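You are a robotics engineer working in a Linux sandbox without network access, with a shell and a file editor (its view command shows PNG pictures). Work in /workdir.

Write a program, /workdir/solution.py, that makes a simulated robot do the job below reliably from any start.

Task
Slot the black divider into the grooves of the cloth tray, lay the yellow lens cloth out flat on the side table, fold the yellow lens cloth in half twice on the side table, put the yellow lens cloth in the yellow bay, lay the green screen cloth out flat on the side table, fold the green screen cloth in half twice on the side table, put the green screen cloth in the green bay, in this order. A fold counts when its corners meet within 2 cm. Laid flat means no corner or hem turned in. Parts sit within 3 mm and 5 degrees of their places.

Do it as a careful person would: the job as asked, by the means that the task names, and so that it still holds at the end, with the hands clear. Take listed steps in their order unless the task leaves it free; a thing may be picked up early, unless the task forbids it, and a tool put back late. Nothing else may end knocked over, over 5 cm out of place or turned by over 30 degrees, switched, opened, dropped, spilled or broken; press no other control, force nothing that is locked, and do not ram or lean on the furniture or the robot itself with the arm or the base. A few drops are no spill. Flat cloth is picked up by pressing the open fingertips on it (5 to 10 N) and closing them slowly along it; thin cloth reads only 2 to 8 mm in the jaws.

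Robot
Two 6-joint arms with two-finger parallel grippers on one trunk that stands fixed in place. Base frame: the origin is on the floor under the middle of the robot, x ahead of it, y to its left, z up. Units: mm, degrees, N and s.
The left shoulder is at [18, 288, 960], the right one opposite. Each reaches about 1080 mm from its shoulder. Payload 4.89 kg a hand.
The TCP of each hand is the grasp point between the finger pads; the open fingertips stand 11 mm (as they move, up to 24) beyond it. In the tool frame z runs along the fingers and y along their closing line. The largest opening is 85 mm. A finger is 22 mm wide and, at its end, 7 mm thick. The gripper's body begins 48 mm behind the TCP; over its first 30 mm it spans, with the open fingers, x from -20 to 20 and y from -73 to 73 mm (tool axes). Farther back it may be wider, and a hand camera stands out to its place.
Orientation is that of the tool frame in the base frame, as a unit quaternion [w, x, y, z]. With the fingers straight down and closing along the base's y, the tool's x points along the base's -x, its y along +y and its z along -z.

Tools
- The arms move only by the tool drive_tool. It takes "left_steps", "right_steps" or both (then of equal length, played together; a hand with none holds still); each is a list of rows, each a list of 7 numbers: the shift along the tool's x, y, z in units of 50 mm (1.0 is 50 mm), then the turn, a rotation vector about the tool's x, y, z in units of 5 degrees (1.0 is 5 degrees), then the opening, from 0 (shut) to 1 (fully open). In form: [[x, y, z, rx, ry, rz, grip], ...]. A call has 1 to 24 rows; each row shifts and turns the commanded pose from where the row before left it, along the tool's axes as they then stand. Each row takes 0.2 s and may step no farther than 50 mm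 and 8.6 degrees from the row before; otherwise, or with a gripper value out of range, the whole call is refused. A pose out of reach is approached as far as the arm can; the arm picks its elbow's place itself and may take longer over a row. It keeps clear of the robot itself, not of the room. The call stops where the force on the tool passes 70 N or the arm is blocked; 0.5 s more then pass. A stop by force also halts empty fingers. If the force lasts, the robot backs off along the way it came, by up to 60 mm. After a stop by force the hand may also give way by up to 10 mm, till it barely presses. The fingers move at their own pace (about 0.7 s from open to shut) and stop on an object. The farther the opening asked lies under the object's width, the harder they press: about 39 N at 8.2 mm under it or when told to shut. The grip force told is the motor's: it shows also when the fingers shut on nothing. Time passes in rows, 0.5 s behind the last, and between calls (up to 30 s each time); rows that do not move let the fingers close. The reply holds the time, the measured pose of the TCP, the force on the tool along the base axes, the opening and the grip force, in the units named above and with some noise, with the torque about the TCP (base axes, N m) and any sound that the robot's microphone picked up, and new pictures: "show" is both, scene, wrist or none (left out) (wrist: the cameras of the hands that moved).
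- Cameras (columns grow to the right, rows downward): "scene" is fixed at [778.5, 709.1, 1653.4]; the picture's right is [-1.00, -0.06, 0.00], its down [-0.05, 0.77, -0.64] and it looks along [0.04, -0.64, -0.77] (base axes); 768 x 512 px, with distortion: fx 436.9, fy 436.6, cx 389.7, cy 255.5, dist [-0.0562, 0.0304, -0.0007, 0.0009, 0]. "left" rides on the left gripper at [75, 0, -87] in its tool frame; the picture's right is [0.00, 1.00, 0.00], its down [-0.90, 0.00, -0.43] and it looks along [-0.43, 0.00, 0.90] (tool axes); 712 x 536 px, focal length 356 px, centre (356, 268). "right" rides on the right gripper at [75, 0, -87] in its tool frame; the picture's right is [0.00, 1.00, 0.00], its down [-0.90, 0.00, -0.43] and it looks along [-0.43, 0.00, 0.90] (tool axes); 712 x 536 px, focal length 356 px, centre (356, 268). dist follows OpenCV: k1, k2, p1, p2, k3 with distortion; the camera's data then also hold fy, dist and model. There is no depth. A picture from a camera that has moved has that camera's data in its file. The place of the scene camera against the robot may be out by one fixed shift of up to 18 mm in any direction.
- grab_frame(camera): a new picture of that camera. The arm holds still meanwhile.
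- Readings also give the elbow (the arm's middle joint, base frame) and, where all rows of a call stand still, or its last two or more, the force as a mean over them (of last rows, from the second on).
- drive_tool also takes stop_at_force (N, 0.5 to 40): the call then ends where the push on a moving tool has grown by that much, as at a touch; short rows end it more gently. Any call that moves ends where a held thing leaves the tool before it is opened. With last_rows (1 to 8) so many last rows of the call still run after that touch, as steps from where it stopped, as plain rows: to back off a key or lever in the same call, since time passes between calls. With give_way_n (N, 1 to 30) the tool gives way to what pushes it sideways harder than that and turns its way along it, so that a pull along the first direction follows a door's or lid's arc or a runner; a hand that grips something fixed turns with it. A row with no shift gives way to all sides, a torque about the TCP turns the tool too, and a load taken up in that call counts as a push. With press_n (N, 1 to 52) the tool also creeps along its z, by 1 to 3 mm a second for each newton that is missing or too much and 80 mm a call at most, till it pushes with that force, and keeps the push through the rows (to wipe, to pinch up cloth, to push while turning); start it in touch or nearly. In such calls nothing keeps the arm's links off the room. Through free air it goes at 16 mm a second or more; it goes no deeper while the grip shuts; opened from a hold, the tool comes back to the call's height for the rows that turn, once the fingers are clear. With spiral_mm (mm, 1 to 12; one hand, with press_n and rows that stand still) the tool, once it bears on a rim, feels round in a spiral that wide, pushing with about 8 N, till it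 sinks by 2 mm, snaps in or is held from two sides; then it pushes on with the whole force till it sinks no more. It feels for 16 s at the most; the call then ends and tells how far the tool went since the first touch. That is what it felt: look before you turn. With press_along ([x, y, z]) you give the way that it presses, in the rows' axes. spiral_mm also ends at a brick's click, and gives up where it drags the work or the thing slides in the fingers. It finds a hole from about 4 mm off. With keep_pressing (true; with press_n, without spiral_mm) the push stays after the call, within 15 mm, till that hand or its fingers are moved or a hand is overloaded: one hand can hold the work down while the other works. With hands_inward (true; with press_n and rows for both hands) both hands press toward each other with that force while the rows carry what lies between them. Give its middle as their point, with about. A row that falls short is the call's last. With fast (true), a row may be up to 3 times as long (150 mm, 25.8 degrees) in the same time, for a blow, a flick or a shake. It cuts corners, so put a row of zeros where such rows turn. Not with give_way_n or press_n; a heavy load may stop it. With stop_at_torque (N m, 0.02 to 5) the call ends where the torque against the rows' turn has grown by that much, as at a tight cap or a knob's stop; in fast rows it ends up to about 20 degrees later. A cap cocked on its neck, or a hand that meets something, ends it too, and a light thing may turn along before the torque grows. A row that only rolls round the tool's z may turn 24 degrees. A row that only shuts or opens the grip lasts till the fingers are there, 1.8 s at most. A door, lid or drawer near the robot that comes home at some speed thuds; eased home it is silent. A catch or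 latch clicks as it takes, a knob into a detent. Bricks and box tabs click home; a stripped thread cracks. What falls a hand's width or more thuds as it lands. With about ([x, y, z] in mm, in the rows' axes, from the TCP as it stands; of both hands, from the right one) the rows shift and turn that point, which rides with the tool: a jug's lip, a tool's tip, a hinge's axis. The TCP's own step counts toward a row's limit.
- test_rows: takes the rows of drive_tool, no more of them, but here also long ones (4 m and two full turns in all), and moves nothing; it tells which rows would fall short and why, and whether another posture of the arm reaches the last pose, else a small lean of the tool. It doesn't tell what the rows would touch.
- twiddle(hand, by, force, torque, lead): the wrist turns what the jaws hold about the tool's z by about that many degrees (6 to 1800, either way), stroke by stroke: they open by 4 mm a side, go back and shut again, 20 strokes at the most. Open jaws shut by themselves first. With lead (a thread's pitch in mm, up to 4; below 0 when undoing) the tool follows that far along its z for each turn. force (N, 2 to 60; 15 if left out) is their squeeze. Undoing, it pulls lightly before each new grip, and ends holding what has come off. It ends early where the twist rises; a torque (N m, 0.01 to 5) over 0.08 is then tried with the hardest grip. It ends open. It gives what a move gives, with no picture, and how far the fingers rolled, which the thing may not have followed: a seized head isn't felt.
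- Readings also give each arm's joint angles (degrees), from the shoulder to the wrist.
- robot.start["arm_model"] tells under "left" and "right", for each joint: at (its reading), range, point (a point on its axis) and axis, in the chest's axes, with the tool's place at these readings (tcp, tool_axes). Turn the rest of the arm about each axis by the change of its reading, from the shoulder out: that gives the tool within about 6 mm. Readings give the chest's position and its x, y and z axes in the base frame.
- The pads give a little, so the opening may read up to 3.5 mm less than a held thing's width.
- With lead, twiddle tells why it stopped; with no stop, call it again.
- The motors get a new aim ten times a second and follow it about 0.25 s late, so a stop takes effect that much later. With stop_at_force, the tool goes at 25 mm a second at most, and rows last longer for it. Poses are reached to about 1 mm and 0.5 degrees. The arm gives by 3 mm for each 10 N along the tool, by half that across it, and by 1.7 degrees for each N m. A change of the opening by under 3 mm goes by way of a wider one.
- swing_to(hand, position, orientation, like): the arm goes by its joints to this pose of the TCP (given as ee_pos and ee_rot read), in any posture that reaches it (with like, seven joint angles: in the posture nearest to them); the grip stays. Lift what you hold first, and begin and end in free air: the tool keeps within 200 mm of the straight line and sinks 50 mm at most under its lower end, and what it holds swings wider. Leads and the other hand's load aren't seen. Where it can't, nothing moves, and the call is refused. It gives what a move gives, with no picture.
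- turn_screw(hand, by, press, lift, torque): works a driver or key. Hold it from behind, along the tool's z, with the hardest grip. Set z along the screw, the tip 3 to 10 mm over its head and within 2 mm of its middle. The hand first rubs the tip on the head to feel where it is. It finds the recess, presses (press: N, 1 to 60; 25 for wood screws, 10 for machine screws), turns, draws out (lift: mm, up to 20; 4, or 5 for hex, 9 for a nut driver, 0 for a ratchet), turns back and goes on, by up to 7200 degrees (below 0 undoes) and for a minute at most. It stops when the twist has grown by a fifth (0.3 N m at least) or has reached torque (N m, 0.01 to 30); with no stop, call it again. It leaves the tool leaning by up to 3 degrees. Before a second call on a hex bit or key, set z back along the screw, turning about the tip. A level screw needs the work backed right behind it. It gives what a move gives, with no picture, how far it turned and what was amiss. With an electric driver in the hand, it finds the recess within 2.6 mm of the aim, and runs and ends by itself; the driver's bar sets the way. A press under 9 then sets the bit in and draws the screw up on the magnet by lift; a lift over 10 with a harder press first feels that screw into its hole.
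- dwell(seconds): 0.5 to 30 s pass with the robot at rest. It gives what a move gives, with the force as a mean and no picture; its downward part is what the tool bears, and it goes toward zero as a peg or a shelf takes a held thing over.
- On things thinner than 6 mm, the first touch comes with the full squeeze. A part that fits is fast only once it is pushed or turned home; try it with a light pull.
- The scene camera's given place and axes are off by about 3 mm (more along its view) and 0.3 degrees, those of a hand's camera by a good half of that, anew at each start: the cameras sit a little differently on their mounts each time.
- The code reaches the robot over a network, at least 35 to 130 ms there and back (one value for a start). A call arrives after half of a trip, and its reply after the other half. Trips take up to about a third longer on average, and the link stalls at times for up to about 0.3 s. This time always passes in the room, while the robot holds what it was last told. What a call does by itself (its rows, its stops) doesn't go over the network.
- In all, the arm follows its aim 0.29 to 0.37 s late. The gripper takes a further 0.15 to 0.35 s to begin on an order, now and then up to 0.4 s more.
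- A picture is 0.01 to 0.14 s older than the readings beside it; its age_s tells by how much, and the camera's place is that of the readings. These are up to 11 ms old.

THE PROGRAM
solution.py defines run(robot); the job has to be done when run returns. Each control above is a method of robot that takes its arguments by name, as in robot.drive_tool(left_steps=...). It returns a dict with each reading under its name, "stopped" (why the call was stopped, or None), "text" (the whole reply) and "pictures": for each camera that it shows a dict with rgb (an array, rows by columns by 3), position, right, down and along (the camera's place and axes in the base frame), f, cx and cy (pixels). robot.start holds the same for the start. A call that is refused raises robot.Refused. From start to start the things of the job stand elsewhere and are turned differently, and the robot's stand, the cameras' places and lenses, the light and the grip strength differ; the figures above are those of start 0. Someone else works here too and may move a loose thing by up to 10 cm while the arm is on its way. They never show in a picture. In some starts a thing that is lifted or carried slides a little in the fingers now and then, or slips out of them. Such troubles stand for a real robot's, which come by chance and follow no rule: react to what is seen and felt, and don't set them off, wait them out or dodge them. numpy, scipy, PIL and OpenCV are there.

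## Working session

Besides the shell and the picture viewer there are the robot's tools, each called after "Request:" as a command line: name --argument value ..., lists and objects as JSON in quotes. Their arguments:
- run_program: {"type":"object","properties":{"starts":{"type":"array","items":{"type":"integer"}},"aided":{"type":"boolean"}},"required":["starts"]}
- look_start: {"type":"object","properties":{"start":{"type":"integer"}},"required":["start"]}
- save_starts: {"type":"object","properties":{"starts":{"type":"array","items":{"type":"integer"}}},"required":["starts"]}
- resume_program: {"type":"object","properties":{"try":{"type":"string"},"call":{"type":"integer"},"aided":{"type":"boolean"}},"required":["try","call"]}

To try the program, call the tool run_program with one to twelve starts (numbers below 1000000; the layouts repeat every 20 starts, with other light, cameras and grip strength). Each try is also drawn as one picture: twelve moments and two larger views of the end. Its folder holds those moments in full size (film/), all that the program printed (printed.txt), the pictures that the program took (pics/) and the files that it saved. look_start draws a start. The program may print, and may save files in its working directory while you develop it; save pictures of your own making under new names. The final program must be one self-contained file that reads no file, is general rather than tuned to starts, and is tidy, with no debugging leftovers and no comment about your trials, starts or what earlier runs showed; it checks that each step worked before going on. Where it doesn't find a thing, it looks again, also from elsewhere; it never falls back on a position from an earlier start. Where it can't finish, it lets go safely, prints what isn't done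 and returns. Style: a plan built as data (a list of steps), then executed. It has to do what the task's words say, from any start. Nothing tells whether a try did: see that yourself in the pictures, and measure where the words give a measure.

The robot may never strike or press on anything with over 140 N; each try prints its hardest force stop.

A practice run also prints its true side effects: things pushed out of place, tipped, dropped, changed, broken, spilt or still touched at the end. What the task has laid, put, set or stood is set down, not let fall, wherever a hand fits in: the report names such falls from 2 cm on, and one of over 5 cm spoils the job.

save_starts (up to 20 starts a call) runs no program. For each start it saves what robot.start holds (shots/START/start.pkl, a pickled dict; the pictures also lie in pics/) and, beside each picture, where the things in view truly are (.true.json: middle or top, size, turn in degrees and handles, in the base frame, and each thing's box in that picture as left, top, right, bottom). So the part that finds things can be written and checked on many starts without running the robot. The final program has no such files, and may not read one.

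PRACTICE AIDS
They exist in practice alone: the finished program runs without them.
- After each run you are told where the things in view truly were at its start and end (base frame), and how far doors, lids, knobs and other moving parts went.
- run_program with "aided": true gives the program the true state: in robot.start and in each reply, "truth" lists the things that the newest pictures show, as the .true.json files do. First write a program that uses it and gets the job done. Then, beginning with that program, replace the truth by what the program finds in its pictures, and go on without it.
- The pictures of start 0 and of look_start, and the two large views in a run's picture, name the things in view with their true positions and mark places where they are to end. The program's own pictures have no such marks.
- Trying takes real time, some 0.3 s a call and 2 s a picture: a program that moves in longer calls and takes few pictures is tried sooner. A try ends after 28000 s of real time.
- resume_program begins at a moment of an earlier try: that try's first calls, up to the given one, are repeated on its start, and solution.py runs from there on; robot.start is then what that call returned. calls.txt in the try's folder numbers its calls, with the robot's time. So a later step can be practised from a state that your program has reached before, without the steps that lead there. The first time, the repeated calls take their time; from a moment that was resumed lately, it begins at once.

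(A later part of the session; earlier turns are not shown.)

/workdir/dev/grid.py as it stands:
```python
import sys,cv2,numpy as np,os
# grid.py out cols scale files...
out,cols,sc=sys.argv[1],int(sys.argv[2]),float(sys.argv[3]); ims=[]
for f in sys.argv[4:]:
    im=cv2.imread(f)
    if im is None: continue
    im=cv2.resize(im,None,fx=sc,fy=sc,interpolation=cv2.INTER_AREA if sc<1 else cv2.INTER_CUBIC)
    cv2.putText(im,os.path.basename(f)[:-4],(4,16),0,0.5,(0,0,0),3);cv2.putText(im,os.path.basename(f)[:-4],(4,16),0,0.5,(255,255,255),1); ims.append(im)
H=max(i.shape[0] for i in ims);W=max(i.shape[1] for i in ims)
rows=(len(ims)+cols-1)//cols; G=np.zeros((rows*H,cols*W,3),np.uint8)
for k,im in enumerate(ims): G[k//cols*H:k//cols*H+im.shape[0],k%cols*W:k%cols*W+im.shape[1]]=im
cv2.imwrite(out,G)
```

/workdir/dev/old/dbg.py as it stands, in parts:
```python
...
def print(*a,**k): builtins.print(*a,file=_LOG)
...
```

```bash
cd /workdir; r=runs/018_start; ls ${r}727/pics | grep "^3[23]" | grep png | tr '\n' ' '; echo; ls ${r}731/pics | grep "^3[34]" | grep png | tr '\n' ' '; python dev/grid.py dev/g.png 4 0.55 $(ls ${r}727/pics/3[23]*right.png | tail -8) $(ls ${r}731/pics/3[34]*right.png | tail -8); python dev/grid.py dev/g2.png 3 1 ${r}721/d21_peek* ${r}725/d12_peek* ${r}727/d43_peek* ${r}729/d20_peek* ${r}731/d44_peek*
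```

```text
327_left.png 327_right.png 332_left.png 332_right.png 337_left.png 337_right.png 
335_left.png 346_left.png 346_right.png 
```

View /workdir/dev/g.png

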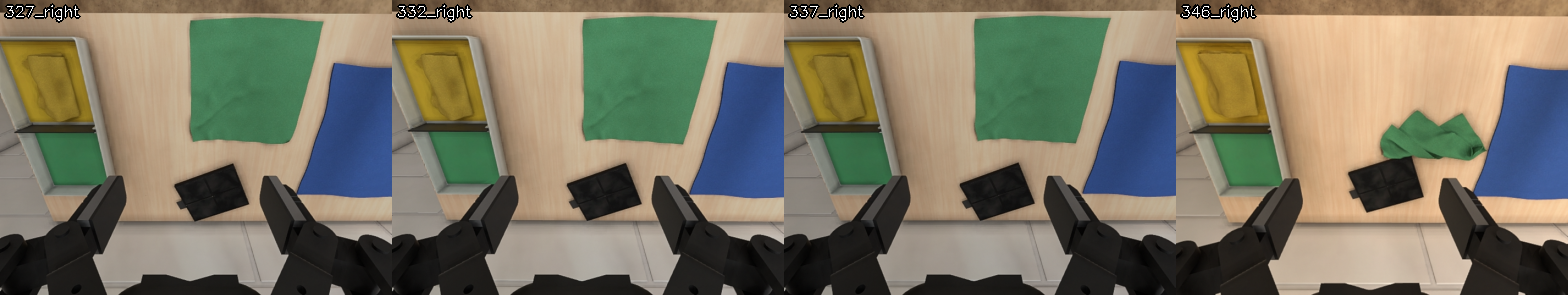

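View /workdir/dev/g2.png

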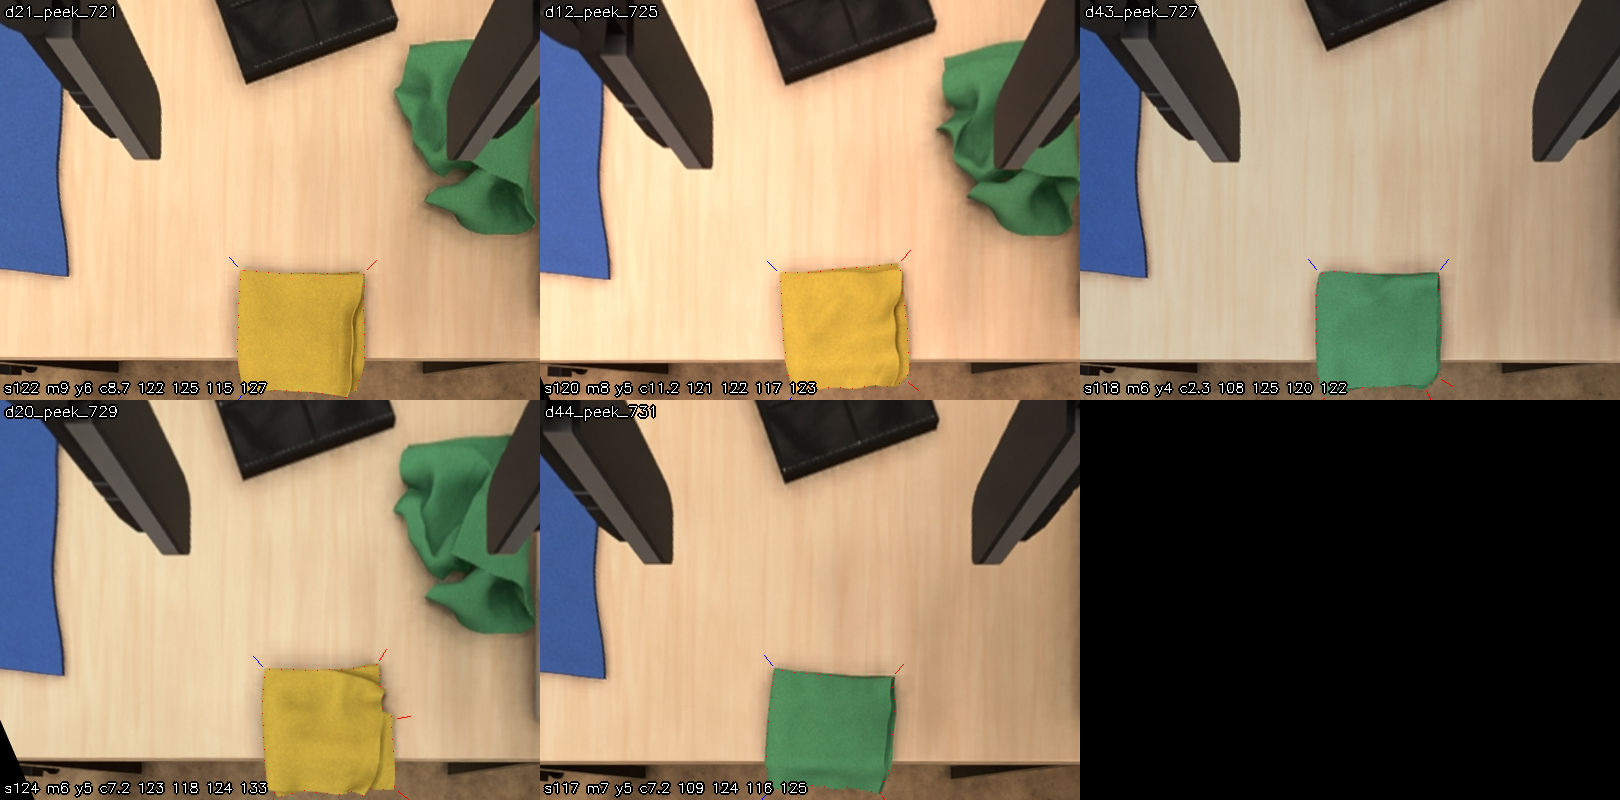

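```bash
cd /workdir; r=runs/018_start; python dev/grid.py dev/g.png 5 0.97 ${r}728/d2[34]_* ${r}728/d3[56]_* ${r}728/d63_* ${r}729/d16_* ${r}729/d36_* ${r}730/d21_* ${r}731/d11_* ${r}722/d32_*;  python dev/grid.py dev/g2.png 4 0.74 ${r}725/d{26,30,33,36,50}_* ${r}731/d05_* ${r}723/d{24,38}_* ${r}722/d{08,23,26}_* ${r}724/d49_*
```

```text
(no output)
```

View /workdir/dev/g.png

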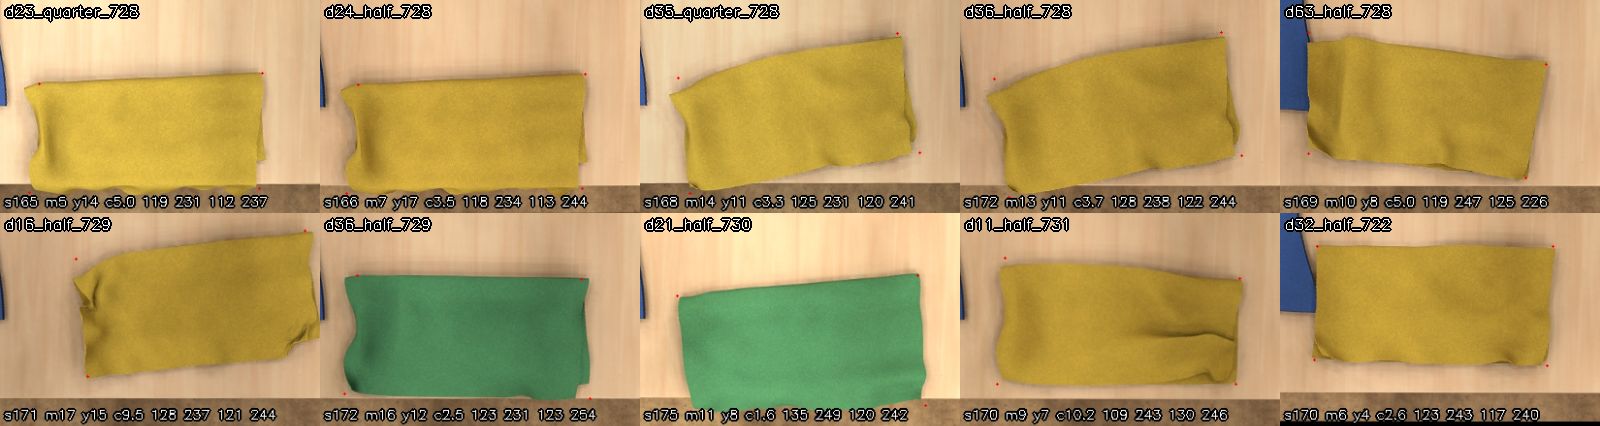

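View /workdir/dev/g2.png

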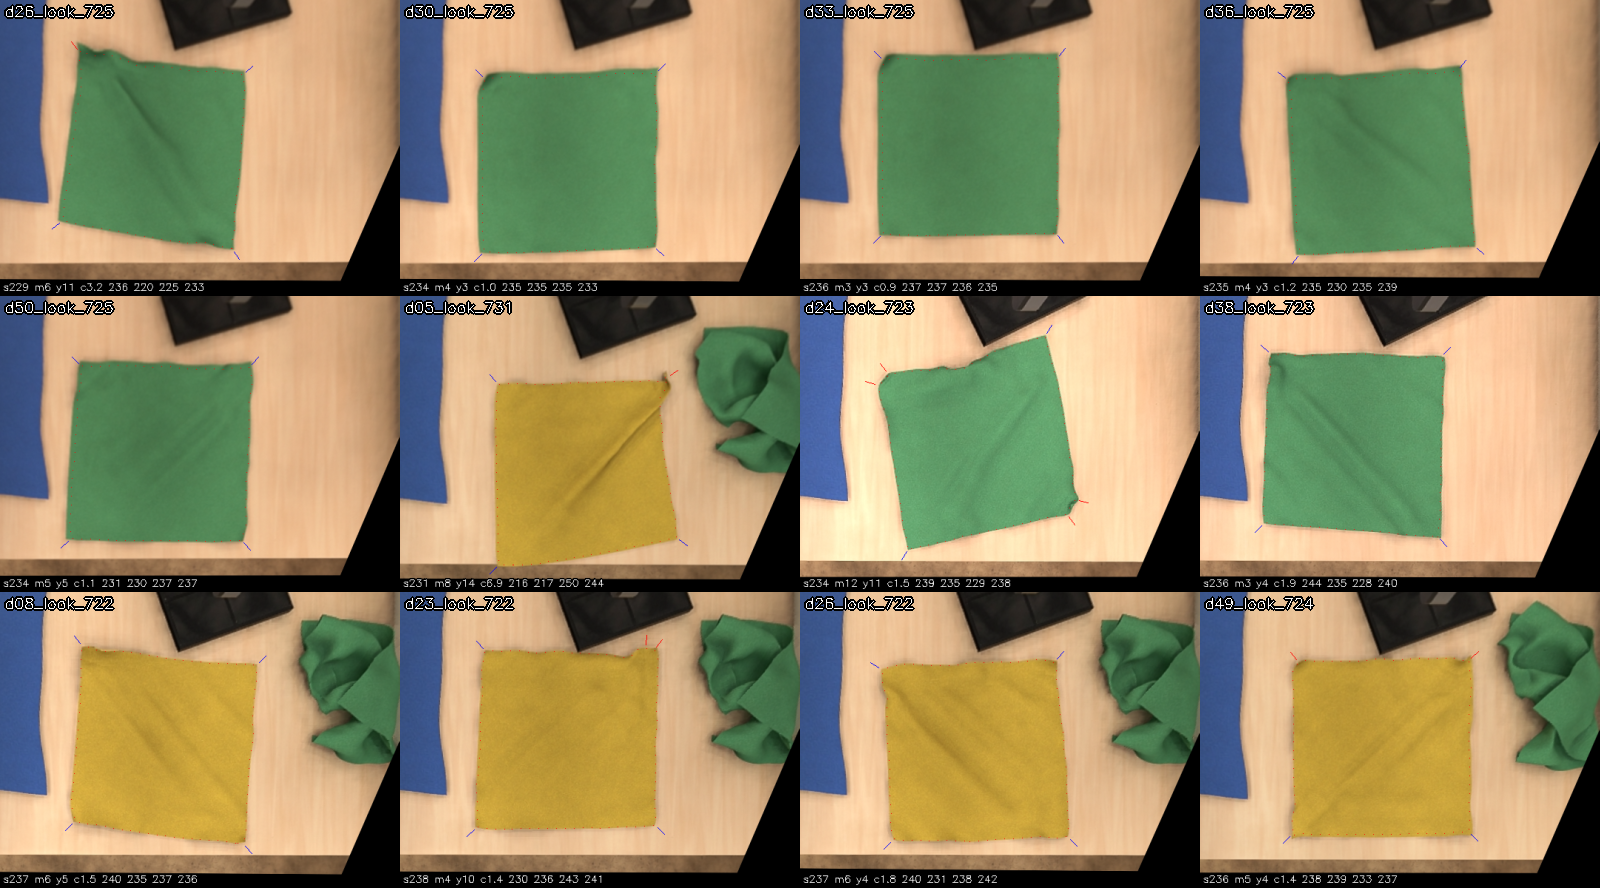

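```bash
cd /workdir; r=runs/018_start; python dev/grid.py dev/g.png 6 0.49 ${r}728/d5[3-8]_* ${r}729/d5[5-9]_* ${r}729/d60_* ${r}725/d1[7-9]_* ${r}725/d2[0-2]_* ${r}726/d4[2-7]_* ${r}723/d1[3-8]_* ${r}729/d4[0-3]_* ${r}729/d4[5-6]_*
```

```text
(no output)
```

View /workdir/dev/g.png

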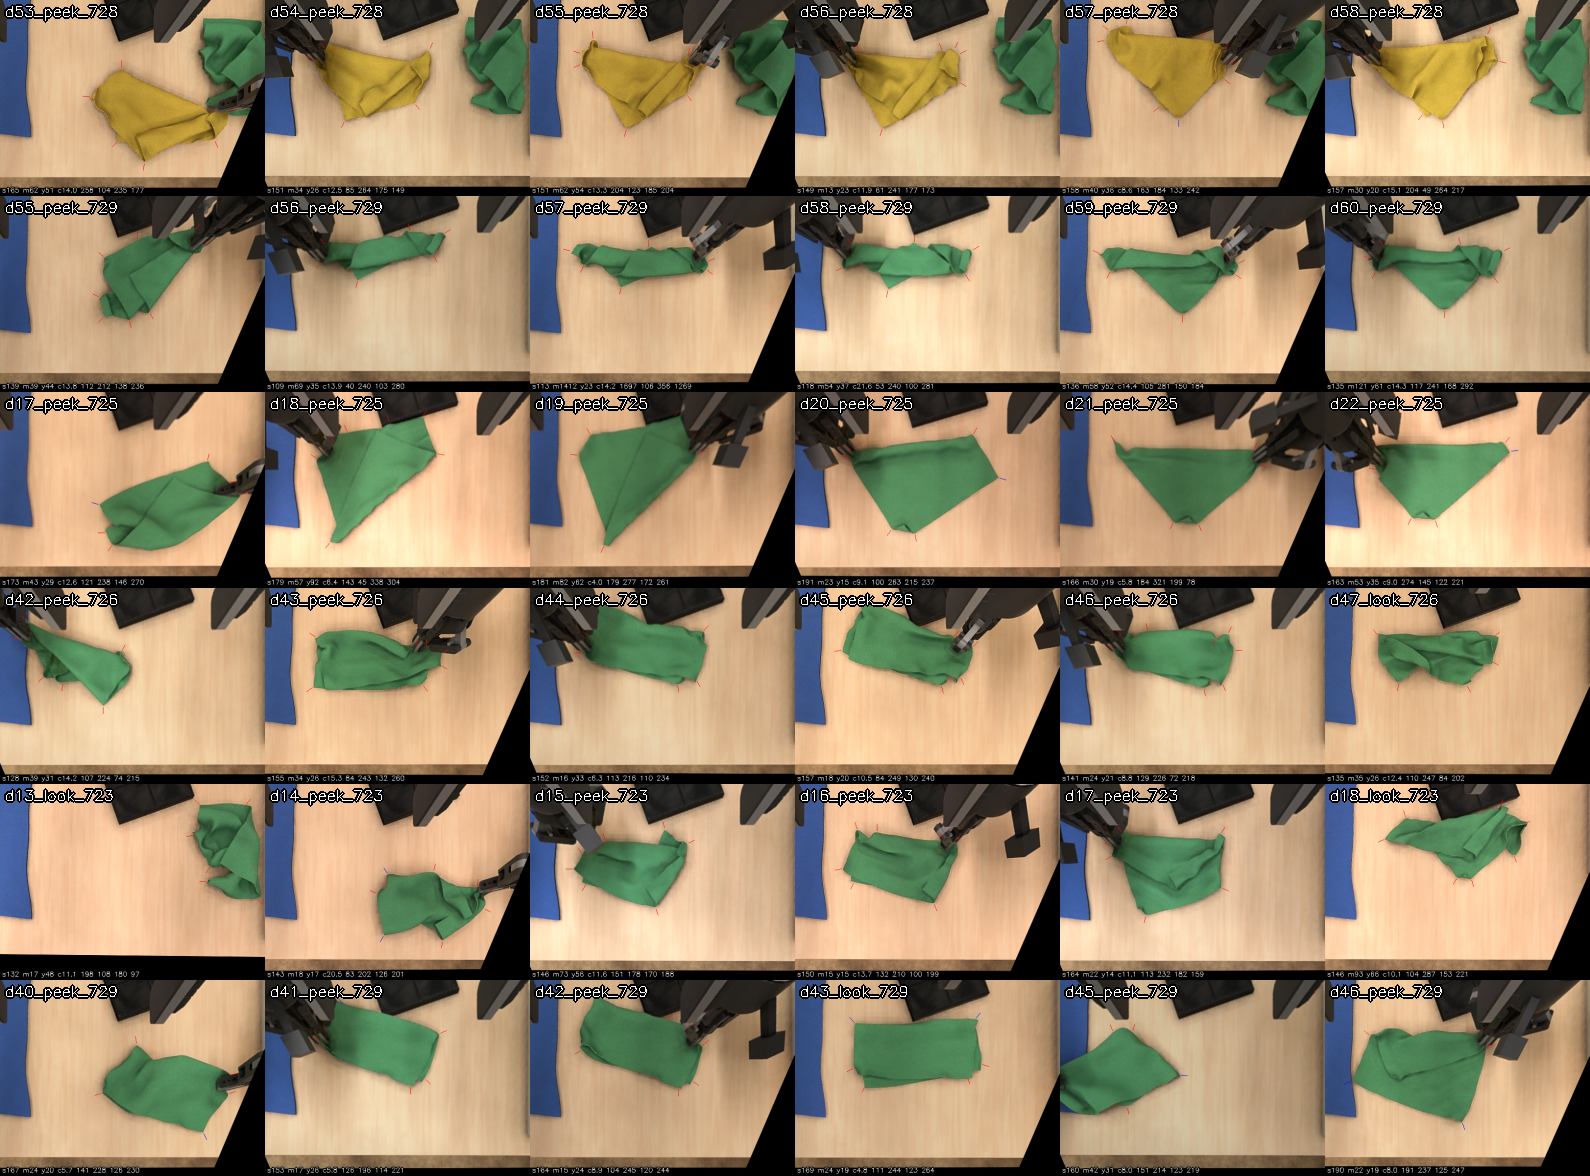

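```bash
cd /workdir; cat > dev/picks.py <<'E'
import sys,glob,re,cv2,numpy as np
ims={'yellow':[],'green':[]}
for d in sorted(sum([glob.glob('runs/%s_*'%b) for b in sys.argv[1:]],[])):
    L=open(d+'/log.txt').read().split('\n')
    for col in ims:
        i=next((i for i,l in enumerate(L) if l.startswith('STEP lay the '+col)),None)
        if i is None: continue
        j=next(j for j in range(i,len(L)) if L[j].startswith('PINCH pick_up'))
        v=next(L[k].split()[1] for k in range(j,i,-1) if L[k].startswith('  view'))
        h=re.search(r"\('(.)'",L[j]).group(1).upper(); gap=re.findall(r', ([\d.-]+)\)',L[j])[0]
        p=eval(re.search(h+r'\[\d+\] (\[.*?\])',L[j-1]).group(1))
        nxt=next((l for l in L[j:j+12] if 'trail length' in l or 'SETBACK' in l),'')
        im=cv2.imread(glob.glob(d+'/'+v+'_*')[0]); im=cv2.copyMakeBorder(im,0,0,0,30,cv2.BORDER_CONSTANT)
        c=(170-p[1],970-p[0]); cv2.circle(im,c,5,(255,0,255),2)
        im=im[0:220,40:270] if col=='yellow' else im[30:250,340:570]
        cv2.putText(im,'%s %s g%s %s'%(d[-3:],h,gap,nxt.split()[2] if nxt else ''),(4,212),0,.5,(0,0,0),1); ims[col].append(im)
ims=ims['yellow']+ims['green']; n=7; ims+=[ims[0]*0]*(-len(ims)%n)
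cv2.imwrite('dev/g.png',np.vstack([np.hstack(ims[i:i+n]) for i in range(0,len(ims),n)]))
E
python dev/picks.py 017 018
```

```text
(no output)
```

View /workdir/dev/g.png

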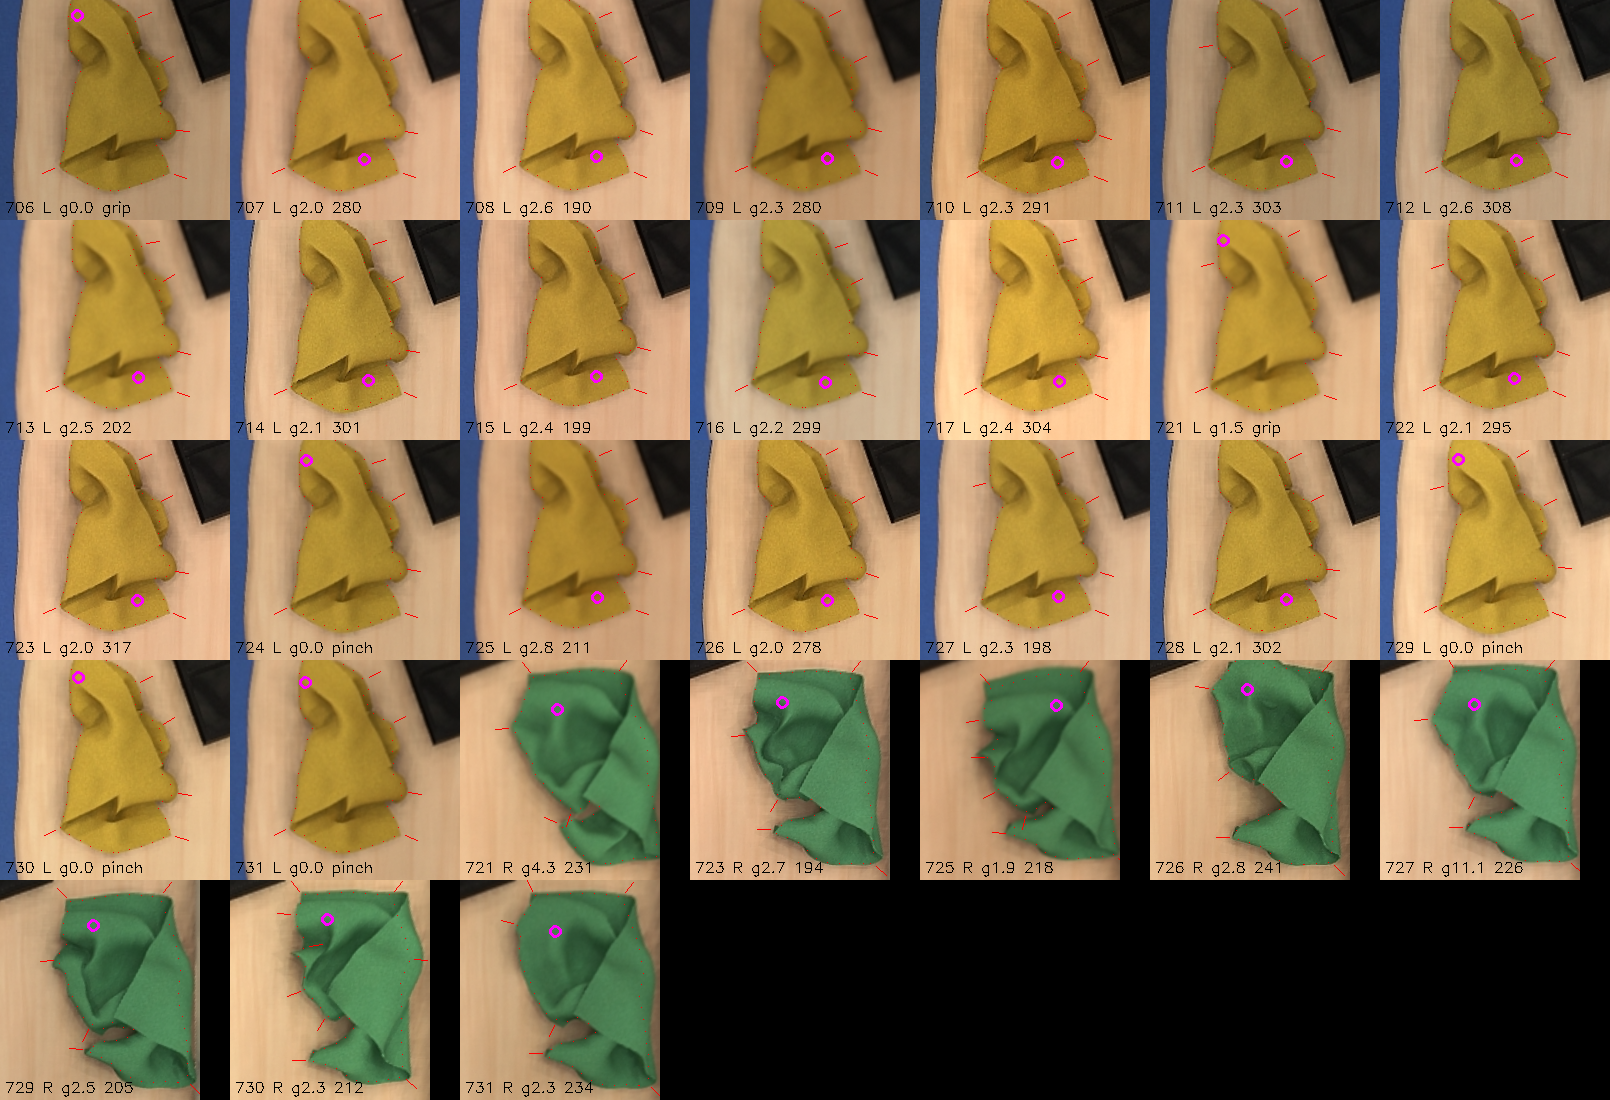

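```bash
cd /workdir; r=runs/018_start; q=runs/017_start; python dev/grid.py dev/g.png 5 0.59 ${q}708/d02_* ${q}713/d02_* ${q}715/d02_* ${r}725/d02_* ${r}727/d02_* ${q}707/d02_* ${q}709/d02_* ${q}711/d02_* ${r}722/d02_* ${r}728/d02_* ${r}721/d53_* ${r}726/d26_* ${r}727/d16_* ${r}729/d29_* ${r}730/d16_*  ${r}721/d54_* ${r}726/d27_* ${r}727/d17_* ${r}729/d30_* ${r}730/d17_* ${r}731/d1[789]_* ${r}725/d03_* ${r}727/d03_*
```

```text
(no output)
```

View /workdir/dev/g.png

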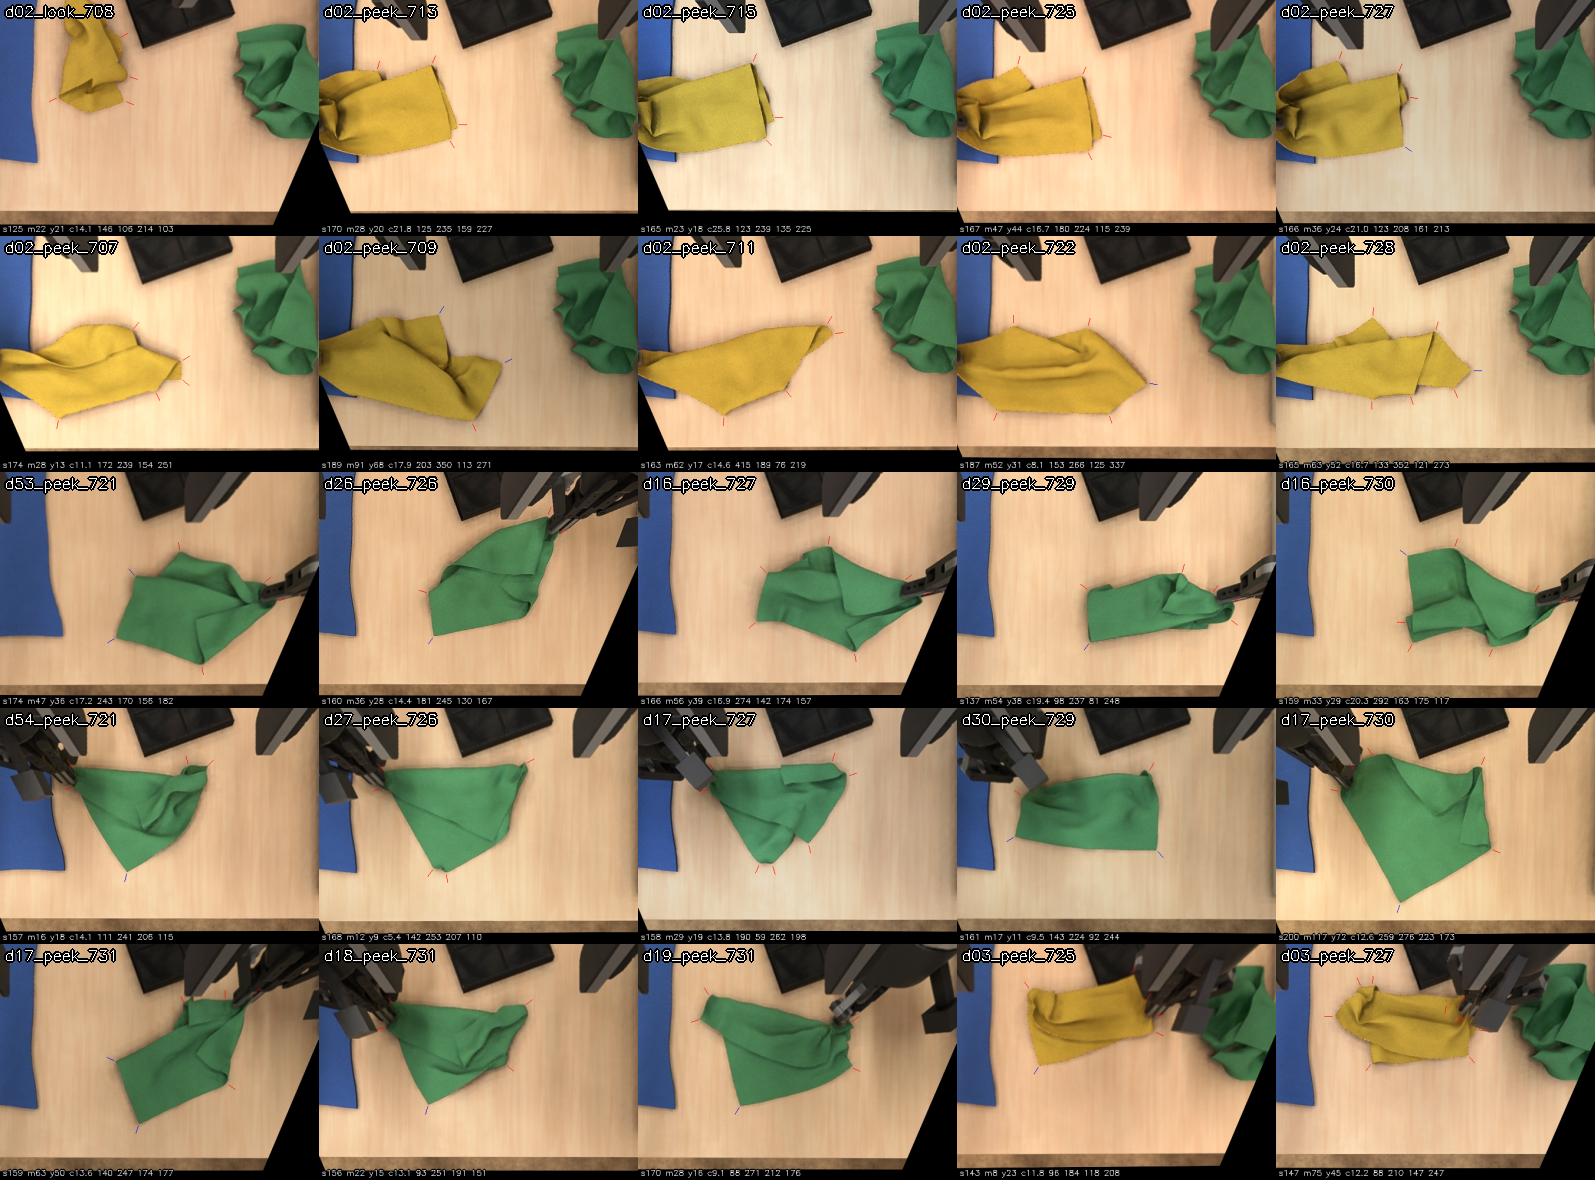

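```bash
cd /workdir; python - <<'E'
import glob,re,cv2,numpy as np
for s in (721,722,728,724,726,729):
    out=[];last=None
    for f in sorted(glob.glob('runs/018_start%d/d*_look*.png'%s),key=lambda f:int(re.search(r'/d(\d+)',f).group(1))):
        im=cv2.imread(f); h=cv2.cvtColor(im,cv2.COLOR_BGR2HSV); m=((h[...,0]>100)&(h[...,0]<125)&(h[...,1]>100)).astype(np.uint8); m=cv2.erode(m,np.ones((5,5)))
        ys,xs=np.nonzero(m)
        if len(ys)==0: continue
        k=np.argmax(ys+xs); p=(970-ys[k],170-xs[k])
        if last is None or np.hypot(p[0]-last[0],p[1]-last[1])>7: out.append('%s %s'%(f.split('/')[-1][:3],tuple(map(int,p)))); last=p
    print(s,out)
E
grep -v "^#" runs/018_start720/log.txt | cut -c1-150 | head -60; for s in $(seq 720 731); do echo $s $(grep -h "^INSERT\|SPIRAL" runs/018_start$s/log.txt | awk '{printf "%s:%s ", substr($1,1,1),$NF}'); done
```

```text
721 ['d01 (696, 110)', 'd38 (697, 127)', 'd42 (696, 110)', 'd52 (695, 67)']
722 ['d01 (700, 111)', 'd35 (702, -147)', 'd39 (677, -51)', 'd44 (769, 32)', 'd47 (917, -84)']
728 ['d01 (694, 110)', 'd64 (689, 79)']
724 ['d01 (694, 110)']
726 ['d01 (696, 111)', 'd39 (697, 127)', 'd41 (695, 111)']
729 ['d01 (694, 111)']
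STEP find the table and the tray 0 clk 0
TABLE z 741.0 edge 608.5 spot -58 Box(middle=array([ 818.5 , -458.25]), way=array([ 0.99999567, -0.00294116]), length=340.0, width=168.0)
TABLE z 739.9 edge 608.5 spot -58 Box(middle=array([ 819.25, -459.  ]), way=array([1., 0.]), length=340.0, width=168.0)
STEP slot the divider into the tray 0 clk 15
  tray [ 821.  -453.2] -0.14 [320.  153.3 320.  151.7]
  tray [ 818.8 -455.5] -0.00 [320.4 153.  318.6 153. ]
TRAY Box(middle=array([ 819.88265991, -454.36546326]), way=array([ 1.00000000e+00, -1.91035214e-07]), length=340.0, width=168.0) error [ 1.13136688  1
  line ([697.0, -178.0], 155, 5)
  tray [ 819.5 -454.2] -0.15 [319.  153.3 319.  151.6]
  plate end 78.0 black 30 light 118
INSERT 0 offset -2.0 depth 36.9
  SPIRAL depth 19.2
  tray [ 820.1 -454.2] -0.14 [320.3 153.3 319.3 151.7]
  plate end 76.5 black 34 light 136
INSERT 1 offset -3.5 depth 29.7
  tray [ 820.2 -454.3] -0.16 [320.4 153.4 317.9 151.6]
  plate end 74.0 black 37 light 135
INSERT 2 offset -6.0 depth 24.3
LEVEL reach 31.8
  tray [ 820.3 -454.4] -0.00 [320.3 153.6 318.6 150.5]
  plate end 74.2 black 46 light 133
INSERT 3 offset -5.8 depth 15.2
  tray [ 820.  -454.2] -0.14 [320.  153.5 320.  151.6]
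  seated line at 0.0 contrast 0.24
  seated line at 0.0 contrast 0.39
  seated top 21.6
STEP slot the divider into the tray 1 clk 111
  line None
   T []
FIT 3.51 [842.1, -408.0, 764.2, 66.9, -15.4, 6.0]
LEVEL reach 35.2
  tray [ 820.5 -454.4] -0.06 [319.  153.6 319.  150.9]
  plate end 78.5 black 47 light 137
INSERT 0 offset -1.5 depth 40.0
  SPIRAL depth 21.2
  tray [ 820.3 -454.2] -0.15 [320.4 153.3 318.6 151.6]
  plate end 78.2 black 33 light 129
INSERT 1 offset -1.8 depth 31.7
  SPIRAL depth 20.7
  tray [ 820.3 -454.5] 0.00 [320.3 153.  318.5 153. ]
  plate end 77.2 black 36 light 138
INSERT 2 offset -2.8 depth 25.3
LEVEL reach 45.3
  tray [ 819.5 -448.8] 0.11 [319.  153.3 319.  151.6]
  plate end 77.8 black 36 light 144
INSERT 3 offset -2.2 depth 15.4
  tray [ 819.5 -448.8] -0.13 [319.  154.4 319.  152.4]
  seated line at -0.5 contrast 0.22
  seated line at -0.5 contrast 0.35
  seated top 15.2
STEP slot the divider into the tray 2 clk 231
  line None
   T []
FIT -0.55 [695.1, -220.8, 758.6, 90.0, 0.0, -91.4]
  line None
   T []
FIT 3.22 [776.9, -419.0, 761.0, 91.6, -17.7, 1.1]
LEVEL reach 35.7
  tray [ 819.5 -448.7] 0.15 [319.  153.3 319.  151.7]
  plate end 79.5 black 34 light 136
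720 I:36.9 S:19.2 I:29.7 I:24.3 I:15.2 I:40.0 S:21.2 I:31.7 S:20.7 I:25.3 I:15.4 I:40.2 S:21.3 I:31.1 S:20.5 I:26.5 I:15.7
721 I:22.0
722 I:38.4 S:4.0
723 I:4.8
724 I:29.6
725 I:9.0
726 I:4.7
727 I:3.5
728 I:46.4 S:9.7
729 I:34.6 S:3.2
730 I:35.5 S:17.7 I:17.1 I:16.9 I:26.3
731 I:11.4
```

View /workdir/runs/018_start720/film.png

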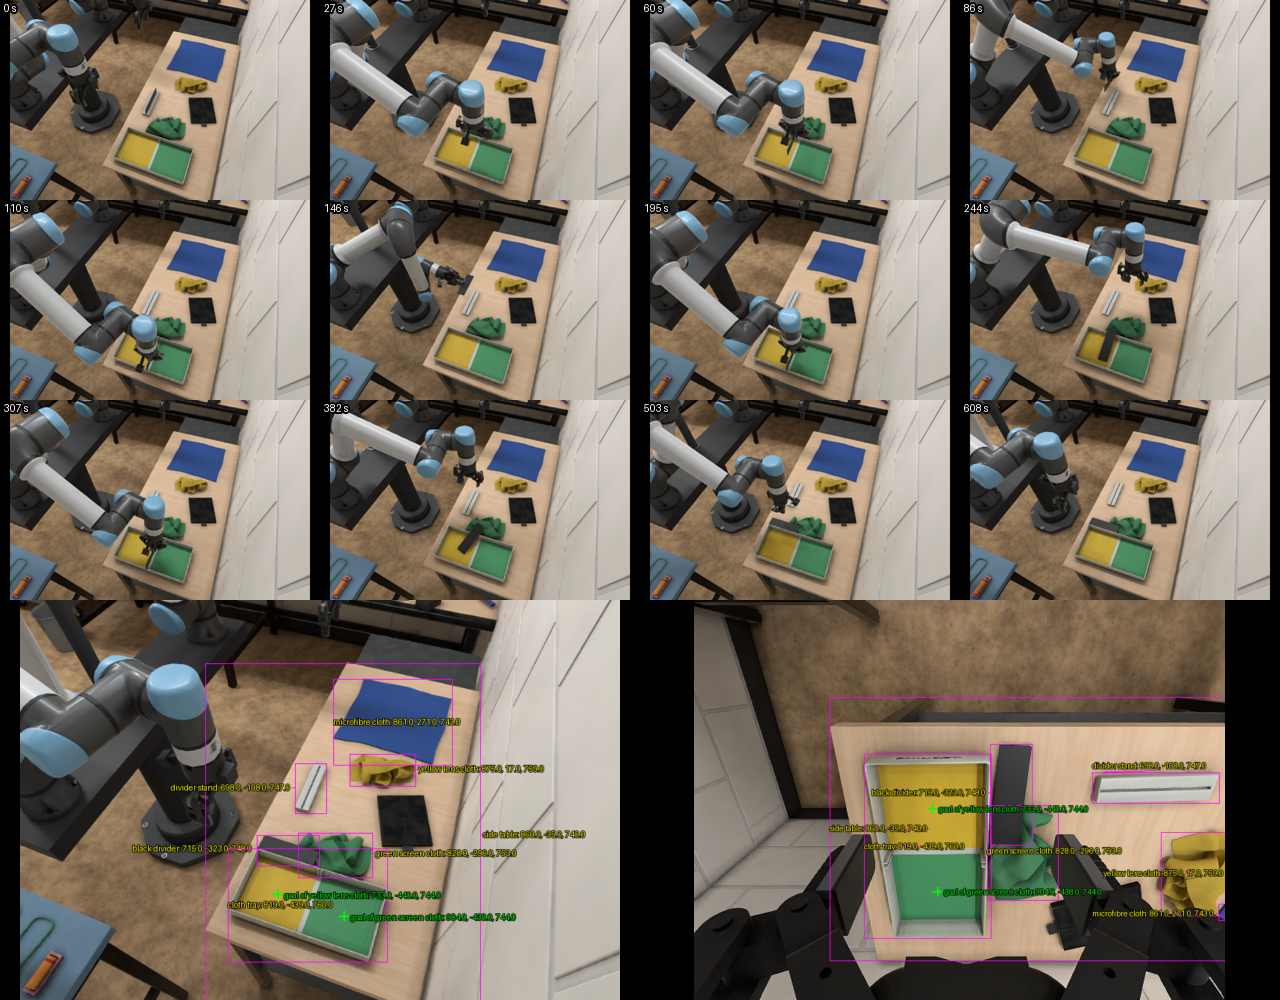

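```bash
cd /workdir; ls; ls dev; wc -l dev/core.py dev/table.py dev/cloth.py dev/main.py dev/dbg.py dev/x16.py; cat dev/build.py
```

```text
dev
pics
runs
shots
solution.py
start0
an17.py
an17b.py
build.py
cloth.py
cloth_010.py
core.py
corners.py
dbg.py
exp1.py
exp2.py
exp3.py
exp4.py
exp5.py
exp6.py
f1.py
fake.py
g.png
g2.png
grid.py
halves.py
lib0.py
lint.py
m0.png
m12.png
m18.png
m6.png
main.py
mont.py
old
pic.py
picks.py
slide.py
stats.py
stows.py
sum.py
t1.py
t2.py
t3.py
t4.py
table.py
vis.py
x13.py
x14.py
x15.py
x16.py
  335 dev/core.py
  518 dev/table.py
  475 dev/cloth.py
   60 dev/main.py
   68 dev/dbg.py
   57 dev/x16.py
 1513 total
import sys,re
parts=['core','table','cloth','main']
src=''.join(open('dev/%s.py'%p).read() for p in parts)
if sys.argv[1]=='final':
    out=[];dedent=None
    for l in src.split('\n'):
        ind=len(l)-len(l.lstrip())
        if l.endswith('#D'):
            if l.strip().startswith('try:'): dedent=ind
            elif l.strip().startswith('finally:'): dedent=None
            continue
        out.append(l[4:] if dedent is not None else l)
    src='\n'.join(out)
else:
    src+=open('dev/dbg.py').read()+''.join(open(f).read() for f in sys.argv[2:])
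compile(src,'solution.py','exec'); open('solution.py','w').write(src); print(len(src.split('\n')),'lines')
```

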